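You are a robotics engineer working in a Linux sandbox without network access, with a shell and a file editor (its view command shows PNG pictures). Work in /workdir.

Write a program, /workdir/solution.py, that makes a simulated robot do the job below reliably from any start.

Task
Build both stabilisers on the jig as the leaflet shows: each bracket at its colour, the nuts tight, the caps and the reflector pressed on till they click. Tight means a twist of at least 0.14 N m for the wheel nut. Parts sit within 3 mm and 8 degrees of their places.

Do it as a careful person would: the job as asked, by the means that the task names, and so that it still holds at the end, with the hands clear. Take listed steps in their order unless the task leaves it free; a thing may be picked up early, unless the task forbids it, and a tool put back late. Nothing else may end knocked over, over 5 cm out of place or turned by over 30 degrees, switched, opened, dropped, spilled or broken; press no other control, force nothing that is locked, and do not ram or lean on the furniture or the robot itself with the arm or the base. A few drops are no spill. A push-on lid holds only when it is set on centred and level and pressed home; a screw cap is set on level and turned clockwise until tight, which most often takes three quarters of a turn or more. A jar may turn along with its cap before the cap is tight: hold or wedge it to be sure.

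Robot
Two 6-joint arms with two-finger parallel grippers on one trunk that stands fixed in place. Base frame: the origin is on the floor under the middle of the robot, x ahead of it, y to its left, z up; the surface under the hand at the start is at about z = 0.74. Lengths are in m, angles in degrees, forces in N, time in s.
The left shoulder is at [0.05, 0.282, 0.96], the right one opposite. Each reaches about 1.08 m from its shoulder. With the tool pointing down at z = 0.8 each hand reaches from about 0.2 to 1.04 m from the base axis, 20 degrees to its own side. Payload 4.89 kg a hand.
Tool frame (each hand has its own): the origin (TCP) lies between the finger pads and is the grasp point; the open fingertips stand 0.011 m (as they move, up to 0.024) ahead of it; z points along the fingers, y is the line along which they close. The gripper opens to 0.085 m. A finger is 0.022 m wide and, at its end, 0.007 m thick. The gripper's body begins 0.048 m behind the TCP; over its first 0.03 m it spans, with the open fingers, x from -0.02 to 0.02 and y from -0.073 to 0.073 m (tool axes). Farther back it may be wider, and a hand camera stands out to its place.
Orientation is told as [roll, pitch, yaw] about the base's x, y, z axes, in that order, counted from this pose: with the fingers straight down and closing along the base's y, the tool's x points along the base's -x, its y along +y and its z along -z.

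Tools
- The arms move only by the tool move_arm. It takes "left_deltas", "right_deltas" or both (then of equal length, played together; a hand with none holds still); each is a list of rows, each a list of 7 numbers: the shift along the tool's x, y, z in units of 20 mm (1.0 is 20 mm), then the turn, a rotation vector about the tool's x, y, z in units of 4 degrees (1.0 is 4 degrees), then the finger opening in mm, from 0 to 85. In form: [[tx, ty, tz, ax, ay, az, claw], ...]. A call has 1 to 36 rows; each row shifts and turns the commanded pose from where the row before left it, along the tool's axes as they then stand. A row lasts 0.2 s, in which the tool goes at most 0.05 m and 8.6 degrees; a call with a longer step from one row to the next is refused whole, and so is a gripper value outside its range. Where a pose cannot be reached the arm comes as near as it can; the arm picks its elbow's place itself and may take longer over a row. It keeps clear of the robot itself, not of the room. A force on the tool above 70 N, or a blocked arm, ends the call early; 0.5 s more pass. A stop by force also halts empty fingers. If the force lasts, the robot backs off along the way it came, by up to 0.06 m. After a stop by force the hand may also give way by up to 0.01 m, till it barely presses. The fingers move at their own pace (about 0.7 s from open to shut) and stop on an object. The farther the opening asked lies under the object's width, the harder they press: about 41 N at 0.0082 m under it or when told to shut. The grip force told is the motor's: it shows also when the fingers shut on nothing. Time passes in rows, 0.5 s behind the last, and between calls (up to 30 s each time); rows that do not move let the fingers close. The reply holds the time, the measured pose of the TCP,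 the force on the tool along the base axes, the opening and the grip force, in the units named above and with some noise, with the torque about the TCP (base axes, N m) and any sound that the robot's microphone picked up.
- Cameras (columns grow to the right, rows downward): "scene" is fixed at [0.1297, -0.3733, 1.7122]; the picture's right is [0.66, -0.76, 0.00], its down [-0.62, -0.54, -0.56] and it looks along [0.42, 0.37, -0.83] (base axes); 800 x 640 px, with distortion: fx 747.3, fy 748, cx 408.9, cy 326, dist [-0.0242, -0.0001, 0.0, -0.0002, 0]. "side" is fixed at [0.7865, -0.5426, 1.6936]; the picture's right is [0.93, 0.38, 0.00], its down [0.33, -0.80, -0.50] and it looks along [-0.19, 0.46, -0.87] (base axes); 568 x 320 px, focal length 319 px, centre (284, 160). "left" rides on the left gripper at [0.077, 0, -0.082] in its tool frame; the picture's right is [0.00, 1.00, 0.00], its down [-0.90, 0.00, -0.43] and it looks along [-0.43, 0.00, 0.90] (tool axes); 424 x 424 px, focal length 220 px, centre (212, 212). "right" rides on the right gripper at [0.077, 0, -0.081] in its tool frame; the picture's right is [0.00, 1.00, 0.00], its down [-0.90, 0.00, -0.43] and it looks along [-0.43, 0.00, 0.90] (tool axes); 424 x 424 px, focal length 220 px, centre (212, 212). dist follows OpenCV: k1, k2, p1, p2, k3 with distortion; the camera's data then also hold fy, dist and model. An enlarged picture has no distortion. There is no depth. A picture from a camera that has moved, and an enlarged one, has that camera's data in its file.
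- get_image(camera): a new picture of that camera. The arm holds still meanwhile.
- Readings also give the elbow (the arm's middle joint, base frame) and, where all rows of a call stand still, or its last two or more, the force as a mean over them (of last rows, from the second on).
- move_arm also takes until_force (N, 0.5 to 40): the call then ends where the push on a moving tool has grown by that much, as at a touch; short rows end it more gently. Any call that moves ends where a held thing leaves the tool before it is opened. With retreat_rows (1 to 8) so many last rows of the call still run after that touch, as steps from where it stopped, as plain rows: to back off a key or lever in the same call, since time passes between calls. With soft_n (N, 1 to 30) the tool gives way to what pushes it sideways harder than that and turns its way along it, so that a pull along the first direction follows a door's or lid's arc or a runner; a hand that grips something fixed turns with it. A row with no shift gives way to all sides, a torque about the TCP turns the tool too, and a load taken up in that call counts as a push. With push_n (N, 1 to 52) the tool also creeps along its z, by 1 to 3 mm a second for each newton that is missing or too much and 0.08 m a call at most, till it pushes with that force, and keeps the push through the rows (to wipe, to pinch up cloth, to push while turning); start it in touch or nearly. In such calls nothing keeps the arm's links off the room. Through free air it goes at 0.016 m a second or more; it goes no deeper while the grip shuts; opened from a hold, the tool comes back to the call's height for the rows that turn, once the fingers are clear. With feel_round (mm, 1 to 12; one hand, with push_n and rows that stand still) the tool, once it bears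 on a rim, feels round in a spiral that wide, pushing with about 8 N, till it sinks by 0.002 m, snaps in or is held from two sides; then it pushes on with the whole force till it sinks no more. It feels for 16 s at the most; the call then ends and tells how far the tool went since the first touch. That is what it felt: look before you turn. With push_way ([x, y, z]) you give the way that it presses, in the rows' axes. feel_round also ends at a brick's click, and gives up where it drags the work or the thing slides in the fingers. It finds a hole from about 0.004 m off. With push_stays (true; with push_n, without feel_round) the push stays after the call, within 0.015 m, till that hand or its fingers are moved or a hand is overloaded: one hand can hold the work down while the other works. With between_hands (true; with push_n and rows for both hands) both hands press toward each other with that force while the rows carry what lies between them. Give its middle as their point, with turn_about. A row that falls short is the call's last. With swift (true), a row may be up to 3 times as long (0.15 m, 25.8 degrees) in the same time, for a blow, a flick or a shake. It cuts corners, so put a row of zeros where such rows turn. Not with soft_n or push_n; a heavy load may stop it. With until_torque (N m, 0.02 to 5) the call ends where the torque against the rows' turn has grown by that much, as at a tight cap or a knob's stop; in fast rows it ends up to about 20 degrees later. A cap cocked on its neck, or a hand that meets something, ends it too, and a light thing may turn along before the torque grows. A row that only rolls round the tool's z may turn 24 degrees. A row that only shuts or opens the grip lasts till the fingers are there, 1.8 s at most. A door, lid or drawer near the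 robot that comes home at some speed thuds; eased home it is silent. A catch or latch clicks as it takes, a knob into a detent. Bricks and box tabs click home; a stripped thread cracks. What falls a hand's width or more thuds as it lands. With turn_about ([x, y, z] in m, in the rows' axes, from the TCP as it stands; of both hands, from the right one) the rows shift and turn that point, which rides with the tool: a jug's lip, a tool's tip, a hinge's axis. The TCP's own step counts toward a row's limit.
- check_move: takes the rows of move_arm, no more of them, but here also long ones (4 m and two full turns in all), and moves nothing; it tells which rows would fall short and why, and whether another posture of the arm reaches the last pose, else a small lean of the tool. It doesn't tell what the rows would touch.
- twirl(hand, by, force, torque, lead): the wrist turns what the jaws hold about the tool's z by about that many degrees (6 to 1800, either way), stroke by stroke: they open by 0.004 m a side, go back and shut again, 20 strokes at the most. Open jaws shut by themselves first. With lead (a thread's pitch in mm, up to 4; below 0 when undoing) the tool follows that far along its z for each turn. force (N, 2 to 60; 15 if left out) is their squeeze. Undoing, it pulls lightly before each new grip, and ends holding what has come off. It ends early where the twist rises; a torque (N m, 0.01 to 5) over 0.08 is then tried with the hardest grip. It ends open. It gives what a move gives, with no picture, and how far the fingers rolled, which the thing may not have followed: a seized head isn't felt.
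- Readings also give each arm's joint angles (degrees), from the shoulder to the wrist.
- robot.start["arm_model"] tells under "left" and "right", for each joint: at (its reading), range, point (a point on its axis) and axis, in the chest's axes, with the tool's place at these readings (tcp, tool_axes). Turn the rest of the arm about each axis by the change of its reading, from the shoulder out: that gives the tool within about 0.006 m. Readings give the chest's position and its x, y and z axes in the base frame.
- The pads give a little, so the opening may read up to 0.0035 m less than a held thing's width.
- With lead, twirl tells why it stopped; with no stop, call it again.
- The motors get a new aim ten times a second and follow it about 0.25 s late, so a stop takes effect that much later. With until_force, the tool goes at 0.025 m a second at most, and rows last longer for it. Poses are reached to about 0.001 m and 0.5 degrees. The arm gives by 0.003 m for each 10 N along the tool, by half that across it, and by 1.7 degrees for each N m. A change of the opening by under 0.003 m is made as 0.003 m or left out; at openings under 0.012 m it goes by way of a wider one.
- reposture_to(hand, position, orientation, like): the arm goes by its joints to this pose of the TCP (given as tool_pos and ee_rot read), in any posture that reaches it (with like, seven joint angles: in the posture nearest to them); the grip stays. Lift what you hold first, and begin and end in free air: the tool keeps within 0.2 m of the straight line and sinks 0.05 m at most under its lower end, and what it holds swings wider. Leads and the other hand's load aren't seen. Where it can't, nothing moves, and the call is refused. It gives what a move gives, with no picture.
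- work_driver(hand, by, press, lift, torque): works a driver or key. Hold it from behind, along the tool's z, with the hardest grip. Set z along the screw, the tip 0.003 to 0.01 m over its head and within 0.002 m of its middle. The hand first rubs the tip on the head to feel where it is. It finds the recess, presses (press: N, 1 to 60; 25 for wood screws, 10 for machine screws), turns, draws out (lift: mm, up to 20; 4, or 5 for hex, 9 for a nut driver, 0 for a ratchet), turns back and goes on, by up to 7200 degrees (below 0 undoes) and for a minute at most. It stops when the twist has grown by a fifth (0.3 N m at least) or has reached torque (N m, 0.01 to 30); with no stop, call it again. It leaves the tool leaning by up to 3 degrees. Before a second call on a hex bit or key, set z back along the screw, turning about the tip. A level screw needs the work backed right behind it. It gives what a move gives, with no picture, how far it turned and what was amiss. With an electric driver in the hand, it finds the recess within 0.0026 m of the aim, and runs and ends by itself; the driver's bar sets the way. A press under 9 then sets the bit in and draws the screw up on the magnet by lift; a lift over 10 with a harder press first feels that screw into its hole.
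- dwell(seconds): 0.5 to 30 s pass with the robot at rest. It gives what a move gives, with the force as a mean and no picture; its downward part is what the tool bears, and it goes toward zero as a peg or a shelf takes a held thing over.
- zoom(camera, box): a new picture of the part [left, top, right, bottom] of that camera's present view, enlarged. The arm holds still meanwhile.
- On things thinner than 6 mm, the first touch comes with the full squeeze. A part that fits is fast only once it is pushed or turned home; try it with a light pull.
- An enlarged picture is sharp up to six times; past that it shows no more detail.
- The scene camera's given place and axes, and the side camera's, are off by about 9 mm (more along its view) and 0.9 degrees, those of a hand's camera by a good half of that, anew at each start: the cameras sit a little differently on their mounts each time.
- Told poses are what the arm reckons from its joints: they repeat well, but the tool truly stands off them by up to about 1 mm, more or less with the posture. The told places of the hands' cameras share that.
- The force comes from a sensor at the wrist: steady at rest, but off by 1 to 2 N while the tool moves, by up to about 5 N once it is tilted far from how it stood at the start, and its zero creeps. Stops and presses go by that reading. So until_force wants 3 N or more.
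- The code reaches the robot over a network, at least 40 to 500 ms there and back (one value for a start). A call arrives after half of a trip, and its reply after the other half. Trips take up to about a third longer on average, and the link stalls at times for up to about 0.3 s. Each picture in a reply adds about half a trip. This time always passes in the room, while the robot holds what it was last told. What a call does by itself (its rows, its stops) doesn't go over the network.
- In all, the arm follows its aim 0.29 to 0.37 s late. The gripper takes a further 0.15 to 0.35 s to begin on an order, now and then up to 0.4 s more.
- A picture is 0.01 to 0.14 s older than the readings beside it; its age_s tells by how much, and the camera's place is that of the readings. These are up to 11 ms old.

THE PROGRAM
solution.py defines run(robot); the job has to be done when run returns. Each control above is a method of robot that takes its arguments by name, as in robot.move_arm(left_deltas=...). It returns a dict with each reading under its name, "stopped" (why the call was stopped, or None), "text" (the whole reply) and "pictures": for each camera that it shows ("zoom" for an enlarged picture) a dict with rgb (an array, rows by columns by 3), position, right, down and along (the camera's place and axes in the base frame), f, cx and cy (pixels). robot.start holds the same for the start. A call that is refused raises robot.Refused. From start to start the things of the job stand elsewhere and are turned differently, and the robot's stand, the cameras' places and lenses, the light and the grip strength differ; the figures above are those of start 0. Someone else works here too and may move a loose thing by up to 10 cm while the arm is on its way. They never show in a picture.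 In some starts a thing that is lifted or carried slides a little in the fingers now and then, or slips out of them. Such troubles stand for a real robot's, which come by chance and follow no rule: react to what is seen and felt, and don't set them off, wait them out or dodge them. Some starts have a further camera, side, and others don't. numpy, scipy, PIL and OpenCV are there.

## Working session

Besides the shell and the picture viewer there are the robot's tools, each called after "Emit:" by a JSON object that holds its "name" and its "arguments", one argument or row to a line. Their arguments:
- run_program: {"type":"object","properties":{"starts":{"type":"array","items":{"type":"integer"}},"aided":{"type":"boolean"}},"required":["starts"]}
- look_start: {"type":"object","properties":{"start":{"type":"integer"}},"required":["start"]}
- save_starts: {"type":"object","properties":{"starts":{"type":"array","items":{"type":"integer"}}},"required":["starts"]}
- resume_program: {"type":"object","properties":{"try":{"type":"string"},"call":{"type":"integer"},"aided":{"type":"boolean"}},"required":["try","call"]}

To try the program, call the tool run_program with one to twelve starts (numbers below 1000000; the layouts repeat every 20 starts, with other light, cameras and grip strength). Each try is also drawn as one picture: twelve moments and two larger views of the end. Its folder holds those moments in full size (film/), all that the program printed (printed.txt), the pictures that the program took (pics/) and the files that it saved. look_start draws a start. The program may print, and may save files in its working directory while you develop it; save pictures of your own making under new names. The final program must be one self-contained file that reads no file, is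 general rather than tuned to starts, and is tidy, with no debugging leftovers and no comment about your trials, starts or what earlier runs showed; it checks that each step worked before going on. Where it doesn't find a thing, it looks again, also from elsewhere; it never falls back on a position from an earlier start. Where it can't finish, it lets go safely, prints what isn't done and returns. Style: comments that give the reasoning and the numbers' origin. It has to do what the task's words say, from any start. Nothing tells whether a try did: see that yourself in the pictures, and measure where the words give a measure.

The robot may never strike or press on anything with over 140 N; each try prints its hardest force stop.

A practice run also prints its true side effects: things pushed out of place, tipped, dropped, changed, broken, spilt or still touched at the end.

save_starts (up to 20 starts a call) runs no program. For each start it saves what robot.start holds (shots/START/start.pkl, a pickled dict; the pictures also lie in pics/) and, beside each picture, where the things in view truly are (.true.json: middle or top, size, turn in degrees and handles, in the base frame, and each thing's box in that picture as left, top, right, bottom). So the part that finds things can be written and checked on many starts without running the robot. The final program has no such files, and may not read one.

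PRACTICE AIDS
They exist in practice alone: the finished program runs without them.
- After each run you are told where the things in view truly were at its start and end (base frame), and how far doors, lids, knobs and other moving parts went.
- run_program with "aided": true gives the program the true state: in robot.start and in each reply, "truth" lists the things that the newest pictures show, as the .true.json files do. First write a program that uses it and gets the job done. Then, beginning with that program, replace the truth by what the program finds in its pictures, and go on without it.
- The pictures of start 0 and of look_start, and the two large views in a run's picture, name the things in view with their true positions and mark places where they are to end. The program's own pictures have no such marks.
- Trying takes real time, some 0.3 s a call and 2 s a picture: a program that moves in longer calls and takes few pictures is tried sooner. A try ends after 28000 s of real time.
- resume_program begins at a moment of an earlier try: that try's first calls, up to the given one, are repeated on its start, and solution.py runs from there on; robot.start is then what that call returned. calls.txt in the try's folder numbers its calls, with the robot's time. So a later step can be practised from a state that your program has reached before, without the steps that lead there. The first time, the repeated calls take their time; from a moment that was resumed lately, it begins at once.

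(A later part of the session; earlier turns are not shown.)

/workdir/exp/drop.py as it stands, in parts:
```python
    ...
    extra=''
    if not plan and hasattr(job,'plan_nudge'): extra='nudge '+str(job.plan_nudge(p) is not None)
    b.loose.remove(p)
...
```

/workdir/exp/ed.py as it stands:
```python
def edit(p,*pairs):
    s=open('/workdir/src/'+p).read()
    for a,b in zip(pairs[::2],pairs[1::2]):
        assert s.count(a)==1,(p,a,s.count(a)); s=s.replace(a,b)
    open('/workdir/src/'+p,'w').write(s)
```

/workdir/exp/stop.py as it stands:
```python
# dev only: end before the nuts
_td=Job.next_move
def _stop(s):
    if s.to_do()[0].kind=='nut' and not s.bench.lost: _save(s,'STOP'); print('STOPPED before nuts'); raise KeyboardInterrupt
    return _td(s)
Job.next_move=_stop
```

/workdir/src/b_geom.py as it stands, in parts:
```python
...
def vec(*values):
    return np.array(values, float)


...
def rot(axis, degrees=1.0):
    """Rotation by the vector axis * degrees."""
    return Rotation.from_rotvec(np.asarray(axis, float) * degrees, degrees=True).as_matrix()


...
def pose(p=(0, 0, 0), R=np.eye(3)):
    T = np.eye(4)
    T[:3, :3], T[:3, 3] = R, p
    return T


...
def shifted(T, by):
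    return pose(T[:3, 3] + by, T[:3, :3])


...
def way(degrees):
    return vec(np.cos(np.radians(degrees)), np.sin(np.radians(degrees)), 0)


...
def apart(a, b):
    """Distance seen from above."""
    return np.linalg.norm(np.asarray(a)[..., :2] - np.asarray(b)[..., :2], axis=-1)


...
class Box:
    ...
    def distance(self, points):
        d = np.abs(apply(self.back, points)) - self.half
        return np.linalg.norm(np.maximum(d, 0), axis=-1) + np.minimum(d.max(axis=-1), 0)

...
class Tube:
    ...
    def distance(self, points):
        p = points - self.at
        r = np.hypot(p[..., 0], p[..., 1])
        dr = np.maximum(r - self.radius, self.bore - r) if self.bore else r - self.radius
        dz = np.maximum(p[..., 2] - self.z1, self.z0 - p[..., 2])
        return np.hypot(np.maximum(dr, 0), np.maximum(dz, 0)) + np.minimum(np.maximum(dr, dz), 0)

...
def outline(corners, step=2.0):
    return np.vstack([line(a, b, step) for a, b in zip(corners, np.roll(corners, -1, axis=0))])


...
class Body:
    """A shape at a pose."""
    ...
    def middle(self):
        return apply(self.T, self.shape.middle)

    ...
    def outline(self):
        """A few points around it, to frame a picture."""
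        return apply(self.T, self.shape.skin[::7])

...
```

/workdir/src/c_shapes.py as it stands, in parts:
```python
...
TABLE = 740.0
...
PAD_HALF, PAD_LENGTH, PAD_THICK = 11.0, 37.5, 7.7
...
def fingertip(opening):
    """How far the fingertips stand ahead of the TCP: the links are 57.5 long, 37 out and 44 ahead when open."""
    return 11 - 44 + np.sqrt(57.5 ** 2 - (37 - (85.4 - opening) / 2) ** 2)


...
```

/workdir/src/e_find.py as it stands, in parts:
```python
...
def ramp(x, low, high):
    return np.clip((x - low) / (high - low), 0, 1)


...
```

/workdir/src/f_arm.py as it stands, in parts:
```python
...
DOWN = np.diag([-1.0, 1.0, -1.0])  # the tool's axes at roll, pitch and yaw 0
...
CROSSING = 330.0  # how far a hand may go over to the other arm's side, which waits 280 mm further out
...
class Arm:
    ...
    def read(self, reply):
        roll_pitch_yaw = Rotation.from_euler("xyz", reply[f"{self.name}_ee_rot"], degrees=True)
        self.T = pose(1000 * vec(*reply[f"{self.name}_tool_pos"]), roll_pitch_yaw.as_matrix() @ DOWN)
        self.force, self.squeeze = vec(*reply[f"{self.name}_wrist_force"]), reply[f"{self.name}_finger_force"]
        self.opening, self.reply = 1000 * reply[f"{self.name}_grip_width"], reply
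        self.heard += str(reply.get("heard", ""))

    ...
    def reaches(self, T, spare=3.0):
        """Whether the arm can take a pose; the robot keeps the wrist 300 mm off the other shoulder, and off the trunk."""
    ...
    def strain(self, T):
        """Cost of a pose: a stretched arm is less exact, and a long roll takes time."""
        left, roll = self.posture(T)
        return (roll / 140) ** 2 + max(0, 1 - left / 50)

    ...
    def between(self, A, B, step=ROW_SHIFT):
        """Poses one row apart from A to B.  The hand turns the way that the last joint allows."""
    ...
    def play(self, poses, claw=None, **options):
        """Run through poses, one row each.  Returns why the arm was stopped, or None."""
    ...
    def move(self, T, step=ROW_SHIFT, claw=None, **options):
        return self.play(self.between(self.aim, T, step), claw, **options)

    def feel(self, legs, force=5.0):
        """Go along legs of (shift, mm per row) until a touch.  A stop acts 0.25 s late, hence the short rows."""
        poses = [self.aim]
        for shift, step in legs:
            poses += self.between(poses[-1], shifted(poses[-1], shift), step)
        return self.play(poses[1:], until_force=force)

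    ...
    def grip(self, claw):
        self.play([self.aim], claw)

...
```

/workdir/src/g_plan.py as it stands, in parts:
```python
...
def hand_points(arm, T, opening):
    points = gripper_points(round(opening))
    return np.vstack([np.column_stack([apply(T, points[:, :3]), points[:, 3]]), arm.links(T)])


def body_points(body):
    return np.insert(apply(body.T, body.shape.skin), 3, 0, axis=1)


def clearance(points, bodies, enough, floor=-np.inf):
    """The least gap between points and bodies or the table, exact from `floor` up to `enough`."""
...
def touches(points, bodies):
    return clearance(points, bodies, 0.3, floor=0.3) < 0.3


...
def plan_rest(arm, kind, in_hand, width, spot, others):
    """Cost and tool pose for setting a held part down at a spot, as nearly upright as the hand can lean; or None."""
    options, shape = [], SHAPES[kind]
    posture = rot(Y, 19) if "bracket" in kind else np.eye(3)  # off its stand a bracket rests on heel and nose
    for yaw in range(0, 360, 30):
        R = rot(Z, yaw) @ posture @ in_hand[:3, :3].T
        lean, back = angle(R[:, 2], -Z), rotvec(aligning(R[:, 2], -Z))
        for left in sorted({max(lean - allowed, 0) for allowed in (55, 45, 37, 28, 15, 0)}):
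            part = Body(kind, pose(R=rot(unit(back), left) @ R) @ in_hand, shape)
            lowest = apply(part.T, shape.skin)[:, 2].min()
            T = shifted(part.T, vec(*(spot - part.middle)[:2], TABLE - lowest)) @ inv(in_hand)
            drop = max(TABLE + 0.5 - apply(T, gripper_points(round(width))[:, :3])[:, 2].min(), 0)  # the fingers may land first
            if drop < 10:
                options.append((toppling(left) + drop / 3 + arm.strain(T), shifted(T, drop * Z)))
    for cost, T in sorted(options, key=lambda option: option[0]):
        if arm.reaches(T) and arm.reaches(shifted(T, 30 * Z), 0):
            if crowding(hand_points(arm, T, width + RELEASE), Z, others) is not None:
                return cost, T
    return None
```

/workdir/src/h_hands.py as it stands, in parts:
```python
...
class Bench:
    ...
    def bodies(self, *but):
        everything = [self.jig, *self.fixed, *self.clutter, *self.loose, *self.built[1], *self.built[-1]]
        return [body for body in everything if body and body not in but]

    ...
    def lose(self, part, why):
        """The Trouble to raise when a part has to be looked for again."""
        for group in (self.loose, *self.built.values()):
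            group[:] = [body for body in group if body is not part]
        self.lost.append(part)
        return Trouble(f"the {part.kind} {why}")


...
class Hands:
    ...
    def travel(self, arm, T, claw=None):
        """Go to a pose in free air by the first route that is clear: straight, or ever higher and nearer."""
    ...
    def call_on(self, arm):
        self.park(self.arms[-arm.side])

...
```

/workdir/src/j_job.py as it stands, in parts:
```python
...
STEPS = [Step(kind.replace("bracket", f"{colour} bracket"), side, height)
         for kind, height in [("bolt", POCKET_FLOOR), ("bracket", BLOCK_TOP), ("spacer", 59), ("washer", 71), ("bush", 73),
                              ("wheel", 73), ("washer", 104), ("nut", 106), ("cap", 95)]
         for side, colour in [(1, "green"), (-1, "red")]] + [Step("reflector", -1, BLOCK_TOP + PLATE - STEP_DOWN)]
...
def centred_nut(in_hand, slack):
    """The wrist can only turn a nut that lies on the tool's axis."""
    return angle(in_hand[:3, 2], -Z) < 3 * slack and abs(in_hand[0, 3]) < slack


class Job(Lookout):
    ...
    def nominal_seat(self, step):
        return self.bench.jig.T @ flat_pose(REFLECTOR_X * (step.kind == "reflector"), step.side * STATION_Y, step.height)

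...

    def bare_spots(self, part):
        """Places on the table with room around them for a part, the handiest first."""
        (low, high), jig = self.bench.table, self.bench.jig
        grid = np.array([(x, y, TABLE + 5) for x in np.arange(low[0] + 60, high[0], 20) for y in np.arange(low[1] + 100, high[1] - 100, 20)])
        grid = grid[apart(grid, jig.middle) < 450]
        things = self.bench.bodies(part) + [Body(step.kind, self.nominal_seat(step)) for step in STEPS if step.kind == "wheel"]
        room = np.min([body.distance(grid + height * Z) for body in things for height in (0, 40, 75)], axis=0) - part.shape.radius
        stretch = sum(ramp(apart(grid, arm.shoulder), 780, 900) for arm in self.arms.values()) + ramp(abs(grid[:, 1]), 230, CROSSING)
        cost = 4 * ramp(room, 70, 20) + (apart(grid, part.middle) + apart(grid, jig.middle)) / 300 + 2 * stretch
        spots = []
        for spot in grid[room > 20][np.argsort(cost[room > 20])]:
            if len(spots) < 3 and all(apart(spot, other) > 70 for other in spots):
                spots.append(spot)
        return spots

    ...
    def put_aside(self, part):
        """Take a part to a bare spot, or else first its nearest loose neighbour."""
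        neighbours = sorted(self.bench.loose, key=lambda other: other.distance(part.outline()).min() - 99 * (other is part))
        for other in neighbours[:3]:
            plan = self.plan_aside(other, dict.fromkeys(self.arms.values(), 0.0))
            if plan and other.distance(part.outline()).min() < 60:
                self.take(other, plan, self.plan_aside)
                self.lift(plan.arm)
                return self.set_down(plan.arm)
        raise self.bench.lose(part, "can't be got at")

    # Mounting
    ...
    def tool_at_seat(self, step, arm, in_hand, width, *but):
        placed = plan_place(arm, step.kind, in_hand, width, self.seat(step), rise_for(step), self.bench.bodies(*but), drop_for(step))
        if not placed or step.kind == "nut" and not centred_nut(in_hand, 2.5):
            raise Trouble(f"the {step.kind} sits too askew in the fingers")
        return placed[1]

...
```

Emit:
{"name": "resume_program", "arguments": {
  "try": "024_start4",
  "call": 550
}}

```text
start 4: the program ran to its end; ended at 900 s after 62 calls; force stops 0; side effects: none; picture: runs/032_start4/film.png
truly, at the start (base frame, m): wheel bolt middle [0.542, 0.249, 0.785], turned -82.0 degrees; green-banded bracket middle [0.678, 0.284, 0.77], turned -175.0 degrees; thick spacer middle [0.784, 0.245, 0.746], turned -12.0 degrees; wheel washer middle [0.529, 0.348, 0.759], turned -82.0 degrees; brass bush middle [0.509, 0.116, 0.755], turned 49.0 degrees; stabiliser wheel middle [0.839, 0.385, 0.755], turned 14.0 degrees; wheel washer middle [0.491, 0.242, 0.759], turned -82.0 degrees; wheel bolt middle [0.611, -0.125, 0.785], turned -97.0 degrees; red-banded bracket middle [0.689, -0.174, 0.77], turned 3.0 degrees; thick spacer middle [0.521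, -0.054, 0.746], turned 139.0 degrees; wheel washer middle [0.599, -0.225, 0.759], turned -97.0 degrees; brass bush middle [0.736, -0.314, 0.755], turned -35.0 degrees; stabiliser wheel middle [0.85, -0.3, 0.755], turned -48.0 degrees; wheel washer middle [0.56, -0.119, 0.759], turned -97.0 degrees; wheel nut middle [0.484, 0.291, 0.763], turned -82.0 degrees; hub cap middle [0.58, 0.455, 0.754], turned -99.0 degrees
truly, at the end (base frame, m): wheel bolt middle [0.746, 0.115, 0.824], turned -90.0 degrees; green-banded bracket middle [0.675, 0.115, 0.778], turned -90.0 degrees; thick spacer middle [0.746, 0.114, 0.806], turned -20.0 degrees; wheel washer middle [0.745, 0.115, 0.846], turned -38.0 degrees; brass bush middle [0.746, 0.115, 0.829], turned 53.0 degrees; stabiliser wheel middle [0.747, 0.114, 0.829], turned -12.0 degrees; wheel washer middle [0.744, -0.035, 0.846], turned 133.0 degrees; wheel bolt middle [0.744, -0.034, 0.824], turned -90.0 degrees; red-banded bracket middle [0.674, -0.035, 0.778], turned -90.0 degrees; thick spacer middle [0.744, -0.034, 0.806], turned 129.0 degrees; wheel washer middle [0.744, -0.035, 0.813], turned -89.0 degrees; brass bush middle [0.744, -0.034, 0.829], turned -34.0 degrees; stabiliser wheel middle [0.744, -0.034, 0.829], turned -31.0 degrees; wheel washer middle [0.745, 0.115, 0.813], turned -75.0 degrees; wheel nut middle [0.459, 0.029, 0.745], turned -120.0 degrees; hub cap middle [0.58, 0.455, 0.754], turned -99.0 degrees
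STOPPED before nuts
CRASH
```

```bash
cd /workdir && grep -v "settle" runs/032_start4/log.txt | cut -c1-150 | head -50
```

```text
 550    0.0  == move: washer 1  [cp 550] cpu 1 real 577
 555  811.9  measure bolt [745.35 115.93 789.14] ax[ 0.17 -0.22] s0.68 yaw 119.1 moved [-0.67  1.33 -0.04] 
 559  816.5  measure washer [400.02 147.64 739.43] ax[-0.22  0.68] s0.67 moved [ 0.2  -1.22 -0.5 ] 
 559  816.5  pick washer left cost 7.24 open 38 [411.82 141.84 761.53] tilt 62 posture [218.87  -1.67]
 562  822.1    > move_arm {'until_force': 5.0} | stopped in row the force on the tool changed by  [] [410.3 142.2 760.3] F [-0.8, 0.0, 3.8] M [-0.16, 
 567  828.7  in hand [-13.1    0.12  20.36] lean [ -0.15 -61.98] s0.71 moved 0.16 w 27.2
 567  828.7  == put on left  [cp 567] cpu 3 real 600
 569  833.0  in hand [-13.22   0.21  20.42] lean [ -0.15 -62.13] s0.64 moved 0.21 w 27.2
 575  841.5    > move_arm {'until_force': 5.0} | stopped in row the force on the tool changed by  [] [751.2 125.5 865.8] F [0.2, -0.6, 1.8] M [0.15, 0
 575  841.5  lowered: short -0.18 F [ 0.2 -0.6  1.8] at [751.2 125.5 865.8] posture [88.47 37.28]
 581  848.8  measure washer [744.09 116.54 846.33] ax[-0.44  0.11] s0.62 moved [-1.    0.83  1.59] 
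 581  848.8  == move: washer -1  [cp 581] cpu 3 real 630
 586  861.2  measure bolt [744.74 -35.1  788.43] ax[-0.2  -0.19] s0.77 yaw -57.8 moved [-0.26 -0.85  0.3 ] 
 590  866.3  measure washer [358.26  50.77 738.46] ax[-0.38  0.51] s0.72 moved [-1.23  1.09 -1.55] 
 590  866.3  pick washer right cost 7.26 open 38 [367.32  60.29 761.53] tilt 62 posture [94.58  0.9 ]
 593  872.2    > move_arm {'until_force': 5.0} | stopped in row the force on the tool changed by  [] [367.4  60.4 760. ] F [0.3, 1.1, 3.8] M [0.21, -0
 598  879.4  in hand [-11.82   0.06  21.14] lean [  0.05 -62.2 ] s0.60 moved 0.77 w 26.8
 598  879.4  == put on right  [cp 598] cpu 5 real 654
 600  884.2  in hand [-11.92   0.    21.11] lean [  0.04 -62.27] s0.78 moved 0.15 w 26.8
 606  892.5    > move_arm {'until_force': 5.0} | stopped in row the force on the tool changed by  [] [750.6 -46.3 865.6] F [-1.3, -2.9, -2.4] M [0.57,
 606  892.5  lowered: short 1.20 F [-1.3 -2.9 -2.4] at [750.6 -46.3 865.6] posture [ 81.45 -43.73]
 612  900.3  measure washer [744.05 -35.5  844.1 ] ax[0.37 0.18] s0.76 moved [-0.46 -0.63  0.07] 
 612  900.3  == STOP  [cp 612] cpu 6 real 689
 612  900.3  Traceback (most recent call last):
  File "solution.py", line 2157, in run
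    job.work(); job.withdraw(); _save(job,'end, to do %d'%len(job.to_do())); print('TO DO',len(job.to_do()))
    ~~~~~~~~^^
  File "solution.py", line 2057, in work
    self.next_move()
    ~~~~~~~~~~~~~~^^
  File "solution.py", line 2165, in _stop
    if s.to_do()[0].kind=='nut' and not s.bench.lost: _save(s,'STOP'); print('STOPPED before nuts'); raise KeyboardInterrupt
                                                                                                     ^^^^^^^^^^^^^^^^^^^^^^^
KeyboardInterrupt
```

```bash
cd /workdir && cat > tmp/e.py <<'E'
exec(open('exp/ed.py').read())
edit('g_plan.py','            if drop < 10:\n','            if drop < 25:\n')
open('src/g_plan.py','a').write('''

def plan_drag(part, arms, others, shifts):
    """An arm, and the poses through which its shut fingertips reach in, come down on a part, draw it along
    by the first of some shifts that is open, and back out; or None."""
    points = body_points(part) + (0, 0, 1, 0)
    top, snug = vec(*part.middle[:2], points[:, 2].max()), min(clearance(points, others, 0), 0) - 0.5

    def clear(arm, path):
        poses = (T for A, B in zip(path, path[1:]) for T in arm.between(A, B, 8))
        return all(arm.reaches(T) and not touches(hand_points(arm, T, 0), others) for T in poses)

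    def way_out(T):
        return [T, shifted(T, 8 * Z), shifted(T, 8 * Z - 70 * T[:3, 2])]

    starts = []
    for pitch, yaw, arm in itertools.product((0, 30, 50, 62), range(0, 360, 30), arms):
        T = pose(top, rot(Z, yaw) @ rot(Y, pitch) @ DOWN) @ pose((PAD_HALF if pitch else 0, 0, -fingertip(0)))
        if clear(arm, [T, *way_out(T)]):
            starts.append((pitch / 30 + arm.strain(T), arm, T))
    for shift in shifts if starts else ():
        if all(clearance(points + (*step, 0), others, 0) > snug for step in np.linspace(0 * shift, shift, 10)):
            for _, arm, T in sorted(starts, key=lambda start: start[0]):
                if clear(arm, [T, *way_out(shifted(T, shift))]):
                    return arm, way_out(T)[::-1] + way_out(shifted(T, shift))
    return None
''')
edit('j_job.py',
'''    def bare_spots(self, part):
        """Places on the table with room around them for a part, the handiest first."""
        (low, high), jig = self.bench.table, self.bench.jig
        grid = np.array([(x, y, TABLE + 5) for x in np.arange(low[0] + 60, high[0], 20) for y in np.arange(low[1] + 100, high[1] - 100, 20)])
        grid = grid[apart(grid, jig.middle) < 450]
        things = self.bench.bodies(part) + [Body(step.kind, self.nominal_seat(step)) for step in STEPS if step.kind == "wheel"]
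        room = np.min([body.distance(grid + height * Z) for body in things for height in (0, 40, 75)], axis=0) - part.shape.radius
        stretch = sum(ramp(apart(grid, arm.shoulder), 780, 900) for arm in self.arms.values()) + ramp(abs(grid[:, 1]), 230, CROSSING)
        cost = 4 * ramp(room, 70, 20) + (apart(grid, part.middle) + apart(grid, jig.middle)) / 300 + 2 * stretch
        spots = []
        for spot in grid[room > 20][np.argsort(cost[room > 20])]:
''','''    def ranked(self, places, part, least_room):
        """Of some places for a part, those well on the table and with room around them, the handiest first."""
        (low, high), jig = self.bench.table, self.bench.jig
        wheels = [Body(step.kind, self.nominal_seat(step)) for step in STEPS if step.kind == "wheel"]
        gaps = [body.distance(places + height * Z) for body in self.bench.bodies(part) + wheels for height in (0, 40, 75)]
        room = np.min(gaps, axis=0) - part.shape.radius
        stretch = sum(ramp(apart(places, arm.shoulder), 780, 900) for arm in self.arms.values())
        cost = 7 * ramp(room, 70, -20) + 2 * stretch + 2 * ramp(abs(places[:, 1]), 230, CROSSING)
        cost += (apart(places, part.middle) + apart(places, jig.middle)) / 300
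        fit = (room > least_room) & ((places[:, :2] > low + 60) & (places[:, :2] < high - 60)).all(axis=1)
        return places[fit][np.argsort(cost[fit])]

    def bare_spots(self, part):
        """Three places, well apart, at which a part could be set down."""
        grid = np.array([(x, y, 0) for x in range(-460, 200, 20) for y in range(-460, 461, 20)])
        spots = []
        for spot in self.ranked(grid + (*self.bench.jig.middle[:2], TABLE + 5), part, 20):
''',
'''        raise self.bench.lose(part, "can't be got at")
''','''        self.drag(part)

    def plan_drag(self, part):
        top = vec(*part.middle[:2], part.outline()[:, 2].max() + 3)
        places = top + [length * way(direction) for length in (15, 30, 50, 75, 100) for direction in range(0, 360, 30)]
        return plan_drag(part, self.arms.values(), self.bench.bodies(part), self.ranked(places, part, -np.inf) - top)

    def drag(self, part):
        """Draw a part that no grip fits around into the open, under the shut fingertips."""
        plan = self.plan_drag(part)
        trouble = self.bench.lose(part, "can't be got at")
        if not plan:
            raise trouble
        arm, (entry, over, start, end, *way_out) = plan
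        self.call_on(arm)
        arm.grip(0)
        self.travel(arm, entry)
        if not arm.move(over, 5, until_force=8) and arm.feel([(-13 * Z, 1.2)], force=4):
            arm.feel([(-1.5 * Z, 1.5), (end[:3, 3] - start[:3, 3], 5)], force=15)  # the arm gives: 1.5 mm make 5 N
        moved = (arm.T[:3, 3] - start[:3, 3]) * (1, 1, 0)
        part.T = shifted(part.T, moved)
        arm.play([T for A, B in ((arm.aim, shifted(over, moved)), (shifted(over, moved), shifted(entry, moved))) for T in arm.between(A, B, 5)], until_force=15)
''',
'centred_nut(in_hand, 2.5)','centred_nut(in_hand, 2)')
E
python3 tmp/e.py && python3 build.py exp/wrap.py exp/stop.py && sed -i 's/plan_nudge/plan_drag/g' exp/drop.py && export OMP_NUM_THREADS=1; (timeout 550 python3 exp/drop.py 024_start4 550 nut 24 > tmp/o1.txt 2>&1 &  timeout 550 python3 exp/drop.py 024_start4 550 washer 24 > tmp/o2.txt 2>&1; wait); paste tmp/o1.txt tmp/o2.txt | grep -E "NONE|rror|File" | cut -c1-160
```

```text
2221 lines
   25   -25 yaw   22 lying 1 NONE nudge False 3s	   57  -100 yaw    0 lying 0 NONE nudge False 1s
    6    11 yaw  108 lying 1 NONE nudge False 3s	 -109   -21 yaw    0 lying 0 cost 3.4 tilt 62 w 28  5s
  -64   135 yaw -180 lying 1 cost 13.8 tilt 20 w 10  3s	    6    11 yaw    0 lying 0 NONE nudge False 9s
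  -56  -108 yaw    0 lying 0 NONE nudge True 4s	 -155   -27 yaw    0 lying 0 cost 3.1 tilt 62 w 28  4s
  -31   117 yaw    0 lying 0 NONE nudge True 3s	 -122    70 yaw    0 lying 0 NONE nudge False 10s
  -57    71 yaw    0 lying 0 NONE nudge False 3s	  -64   135 yaw    0 lying 0 NONE nudge True 2s
 -140  -117 yaw    0 lying 0 cost 1.8 tilt 10 w 17  0s	   -2    12 yaw    0 lying 0 NONE nudge False 9s
   38    -8 yaw    0 lying 0 NONE nudge False 2s	 -160    35 yaw    0 lying 0 cost 3.1 tilt 62 w 28  3s
 -134    39 yaw -149 lying 1 cost 13.0 tilt 10 w 10  19s	  -31   117 yaw    0 lying 0 NONE nudge True 6s
  -37  -133 yaw -128 lying 1 NONE nudge False 1s	 -122    95 yaw    0 lying 0 NONE nudge True 10s
 -122   -22 yaw   53 lying 1 cost 13.0 tilt 10 w 10  18s	  -57    71 yaw    0 lying 0 NONE nudge False 10s
  -49   -85 yaw -158 lying 1 NONE nudge False 3s	 -188    41 yaw    0 lying 0 cost 3.4 tilt 62 w 28  1s
  -17   -12 yaw   45 lying 1 NONE nudge False 3s	 -151    -5 yaw    0 lying 0 cost 2.9 tilt 62 w 28  4s
   -1   -38 yaw    0 lying 0 NONE nudge False 3s	  -80    25 yaw    0 lying 0 cost 3.6 tilt 62 w 28  5s
 -109    21 yaw   12 lying 1 cost 13.1 tilt 10 w 10  14s	  -15   117 yaw    0 lying 0 NONE nudge True 6s
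  -11     0 yaw    0 lying 0 NONE nudge False 3s	 -144   -29 yaw    0 lying 0 cost 3.1 tilt 62 w 28  5s
 -135  -103 yaw  -62 lying 1 NONE nudge True 6s	 -122   -22 yaw    0 lying 0 cost 3.2 tilt 62 w 28  5s
   61   -28 yaw   99 lying 1 NONE nudge False 1s	  -25   -33 yaw    0 lying 0 NONE nudge False 9s
    7   -39 yaw    0 lying 0 NONE nudge False 3s	  -20   -19 yaw    0 lying 0 NONE nudge False 9s
  -91     1 yaw  141 lying 1 cost 13.1 tilt 10 w 10  11s	 -127   -68 yaw    0 lying 0 NONE nudge False 10s
   63   -60 yaw  -84 lying 1 NONE nudge False 1s	 -123    74 yaw    0 lying 0 NONE nudge False 10s
```

```bash
cd /workdir; ls; wc -l src/*.py; cat build.py; cat exp/wrap.py; cat exp/stop.py; cat tmp/resume.json
```

```text
build.py
exp
pics
runs
shots
solution.py
src
start0
tmp
    17 src/a_head.py
   286 src/b_geom.py
   192 src/c_shapes.py
   158 src/d_vision.py
   289 src/e_find.py
   287 src/f_arm.py
   256 src/g_plan.py
   198 src/h_hands.py
    84 src/i_look.py
   363 src/j_job.py
  2130 total
#!/usr/bin/env python3
"""build.py [extra files...]: concatenates src/*.py (+ extras) into solution.py"""
import glob,sys
text=''.join(open(f).read() for f in sorted(glob.glob('/workdir/src/*.py')))
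for f in sys.argv[1:]: text+='\n\n'+open(f).read()
compile(text,'solution.py','exec')
open('/workdir/solution.py','w').write(text.rstrip('\n')+'\n')
print(len(text.split('\n')),'lines')
# ---- development wrapper (never part of the final program)
import pickle,time,os,traceback,glob,json
np.set_printoptions(precision=2,suppress=True,linewidth=220)
_LOG=open('log.txt','w'); _S={'calls':0,'clock':0,'t0':time.time(),'depth':0,'pic':0}
def log(*a): print('%4d %6.1f'%(_S['calls'],_S['clock']),' '*_S['depth'],*a,file=_LOG,flush=True)
class _Robot:
    def __init__(s,r,start=None): s._r=r; s.start=start or r.start; s.Refused=r.Refused
    def __getattr__(s,n):
        f=getattr(s._r,n)
        def call(**k):
            r=f(**k); _S['calls']+=1; _S['clock']=r.get('clock',_S['clock'])
            extra=[l for l in r['text'].split('\n') if l and not l.startswith(('left','right','chest','clock'))] if n!='zoom' else []
            opts={a:b for a,b in k.items() if not a.endswith('deltas')}
            if n!='zoom' and (r.get('stopped') or extra or n!='move_arm' or 'push_n' in k):
                h=k.get('hand') or ('left' if 'left_deltas' in k else 'right')
                log('  >',n,opts,'|',(r.get('stopped') or '')[:14]+(r.get('stopped') or '').split(':',1)[-1][:34],[l for l in extra if not l.startswith('stopped in row') or 'as much as was asked' not in l],1000*np.array(r.get(h+'_tool_pos',0)),'F',r.get(h+'_wrist_force'),'M',r.get(h+'_moment'),r.get(h+'_grip_width'),r.get(h+'_joint angles',[0])[-1])
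            return r
        return call
def _d(b): return '%s %s ax%s s%.2f'%(b.kind,b.T[:3,3],rotvec(aligning(Z,b.axis))[:2],b.score)+(' yaw %.1f'%heading(b.T[:3,0]) if b.kind in SYMMETRY or b.kind in('jig','nut') else '')
def _hook(cls,name,before=None,after=None):
    if not hasattr(cls,name): return
    f=getattr(cls,name)
    def g(s,*a,**k):
        c=before(s,*a,**k) if before else None
        r=f(s,*a,**k)
        if after: after(s,r,c,*a,**k)
        return r
    setattr(cls,name,g)
def _B(b):
    if b is None: return None
    sh=[k for k,v in SHAPES.items() if v is b.shape]
    return (b.kind,b.T,b.score,sh[0] if sh else (b.shape.middle,b.shape.extent))
def _U(t):
    if t is None: return None
    b=Body(t[0],t[1],SHAPES[t[3]] if isinstance(t[3],str) else Shape([Box(*np.array([t[3][0]-t[3][1]/2,t[3][0]+t[3][1]/2]).T)])); b.score=t[2]; return b
_G=('fixed','loose','lost','clutter')
def _state(job):
    b=job.bench
    return dict(start=job.robot.start,calls=_S['calls'],jig=_B(b.jig),**{g:[_B(x) for x in getattr(b,g)] for g in _G},built={s:[_B(x) for x in l] for s,l in b.built.items()},
        arms={s:dict({k:v for k,v in vars(a).items() if k not in('robot','lens','reply','part')},part=_B(a.part)) for s,a in job.arms.items()},
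        extra={k:v for k,v in vars(job).items() if k not in('robot','bench','arms')},bextra={k:v for k,v in vars(b).items() if k not in('jig','built')+_G})
def _save(job,tag):
    st=_state(job)
    if not os.path.exists('start.pkl'): pickle.dump(st['start'],open('start.pkl','wb'))
    st.pop('start'); pickle.dump(st,open('cp_%d.pkl'%_S['calls'],'wb')); log('== %s  [cp %d] cpu %.0f real %.0f'%(tag,_S['calls'],time.process_time(),time.time()-_S['t0']))
def _load(robot,folder,calls):
    st=pickle.load(open('%s/cp_%d.pkl'%(folder,calls),'rb')); job=Job(_Robot(robot,pickle.load(open(folder+'/start.pkl','rb')))); _S['calls']=calls
    b=job.bench; b.jig=_U(st['jig']); b.built={s:[_U(x) for x in l] for s,l in st['built'].items()}
    for g in _G: setattr(b,g,[_U(x) for x in st[g]])
    for s,a in job.arms.items(): vars(a).update(st['arms'][s]); a.part=_U(a.part)
    vars(job).update(st['extra']); vars(b).update(st['bextra'])
    return job
_hook(Job,'next_move',lambda s:_save(s,'move: %s %d'%s.to_do()[0][:2]+' lost %s'%[b.kind for b in s.bench.lost]*bool(s.bench.lost)))
_hook(Job,'put_on',lambda s,arm,step:_save(s,'put on %s'%arm.name))
_hook(Job,'screw_on',lambda s,*a:_save(s,'screw'))
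_hook(Job,'press_home',lambda s,*a:_save(s,'press'))
_hook(Job,'put_aside',lambda s,p:log('put aside',_d(p)))
_hook(Job,'set_down',lambda s,a:log('set down',a.part.kind))
_hook(Job,'take_stock',None,lambda s,r,c,v:log('stock: short',r,'weak',[_d(b) for b in s.bench.loose if b.score<.45]))
_hook(Job,'find_again',lambda s:log('find again',_d(s.bench.lost[-1])),lambda s,r,c:log('found',_d(s.bench.loose[-1])))
_hook(Job,'measure',lambda s,b,*a,**k:b.T.copy(),lambda s,r,c,b,*a,**k:log('measure',_d(b),'moved',b.T[:3,3]-c[:3,3],'' if r else 'FAILED'))
_hook(Job,'measure_in_hand',None,lambda s,r,c,a:log('in hand',a.in_hand[:3,3],'lean',rotvec(aligning(-Z,a.in_hand[:3,2]))[:2],'s%.2f moved %.2f w %.1f'%(a.part.score,r,a.opening)))
_hook(Job,'grasp',lambda s,p,pl:log('pick',p.kind,pl.arm.name,'cost %.2f open %.0f'%(pl.cost,pl.opening),pl.hold.T[:3,3],'tilt %.0f'%angle(pl.hold.T[:3,2],-Z),'posture',np.array(pl.arm.posture(pl.hold.T))))
_hook(Job,'lower',None,lambda s,r,c,a,*x:log('lowered: short %.2f'%r,'F',a.force,'at',a.T[:3,3],'posture',np.array(a.posture(a.T))))
_hook(Arm,'settle',lambda s,T,*a:T[:3,3]-s.T[:3,3],lambda s,r,c,T,*a:log('settle',c,'->',T[:3,3]-s.T[:3,3]))
VERBOSE=os.path.exists('/workdir/tmp/verbose')
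if VERBOSE: _hook(Arm,'play',lambda s,poses,*a,**k:poses[-1][:3,3]-s.aim[:3,3],lambda s,r,c,poses,*a,**k:log('    play',s.name,len(poses),'by',c,'T-goal',s.T[:3,3]-poses[-1][:3,3],'T-aim',s.T[:3,3]-s.aim[:3,3],'sd',np.sqrt(np.diag(s.doubt)),'F',s.force,k))
_ti=Trouble.__init__
def _tinit(s,*a): _ti(s,*a); log('!! TROUBLE',*a)
Trouble.__init__=_tinit
def run(robot):
    try:
        if 'arm_model' in robot.start and 'pictures' in robot.start and robot.start['clock']==0:
            job=Job(_Robot(robot))
        else:
            _r=json.load(open('/workdir/tmp/resume.json')); job=_load(robot,*(_r[os.getcwd().split('start')[-1]] if isinstance(_r,dict) else _r))
            if 'resumed' in globals(): resumed(job)
        job.work(); job.withdraw(); _save(job,'end, to do %d'%len(job.to_do())); print('TO DO',len(job.to_do()))
    except BaseException:
        log(traceback.format_exc()); print('CRASH')
# dev only: end before the nuts
_td=Job.next_move
def _stop(s):
    if s.to_do()[0].kind=='nut' and not s.bench.lost: _save(s,'STOP'); print('STOPPED before nuts'); raise KeyboardInterrupt
    return _td(s)
Job.next_move=_stop
{"4":["/workdir/runs/024_start4",550],"0":["/workdir/runs/024_start0",552],"13":["/workdir/runs/024_start13",523]}
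```

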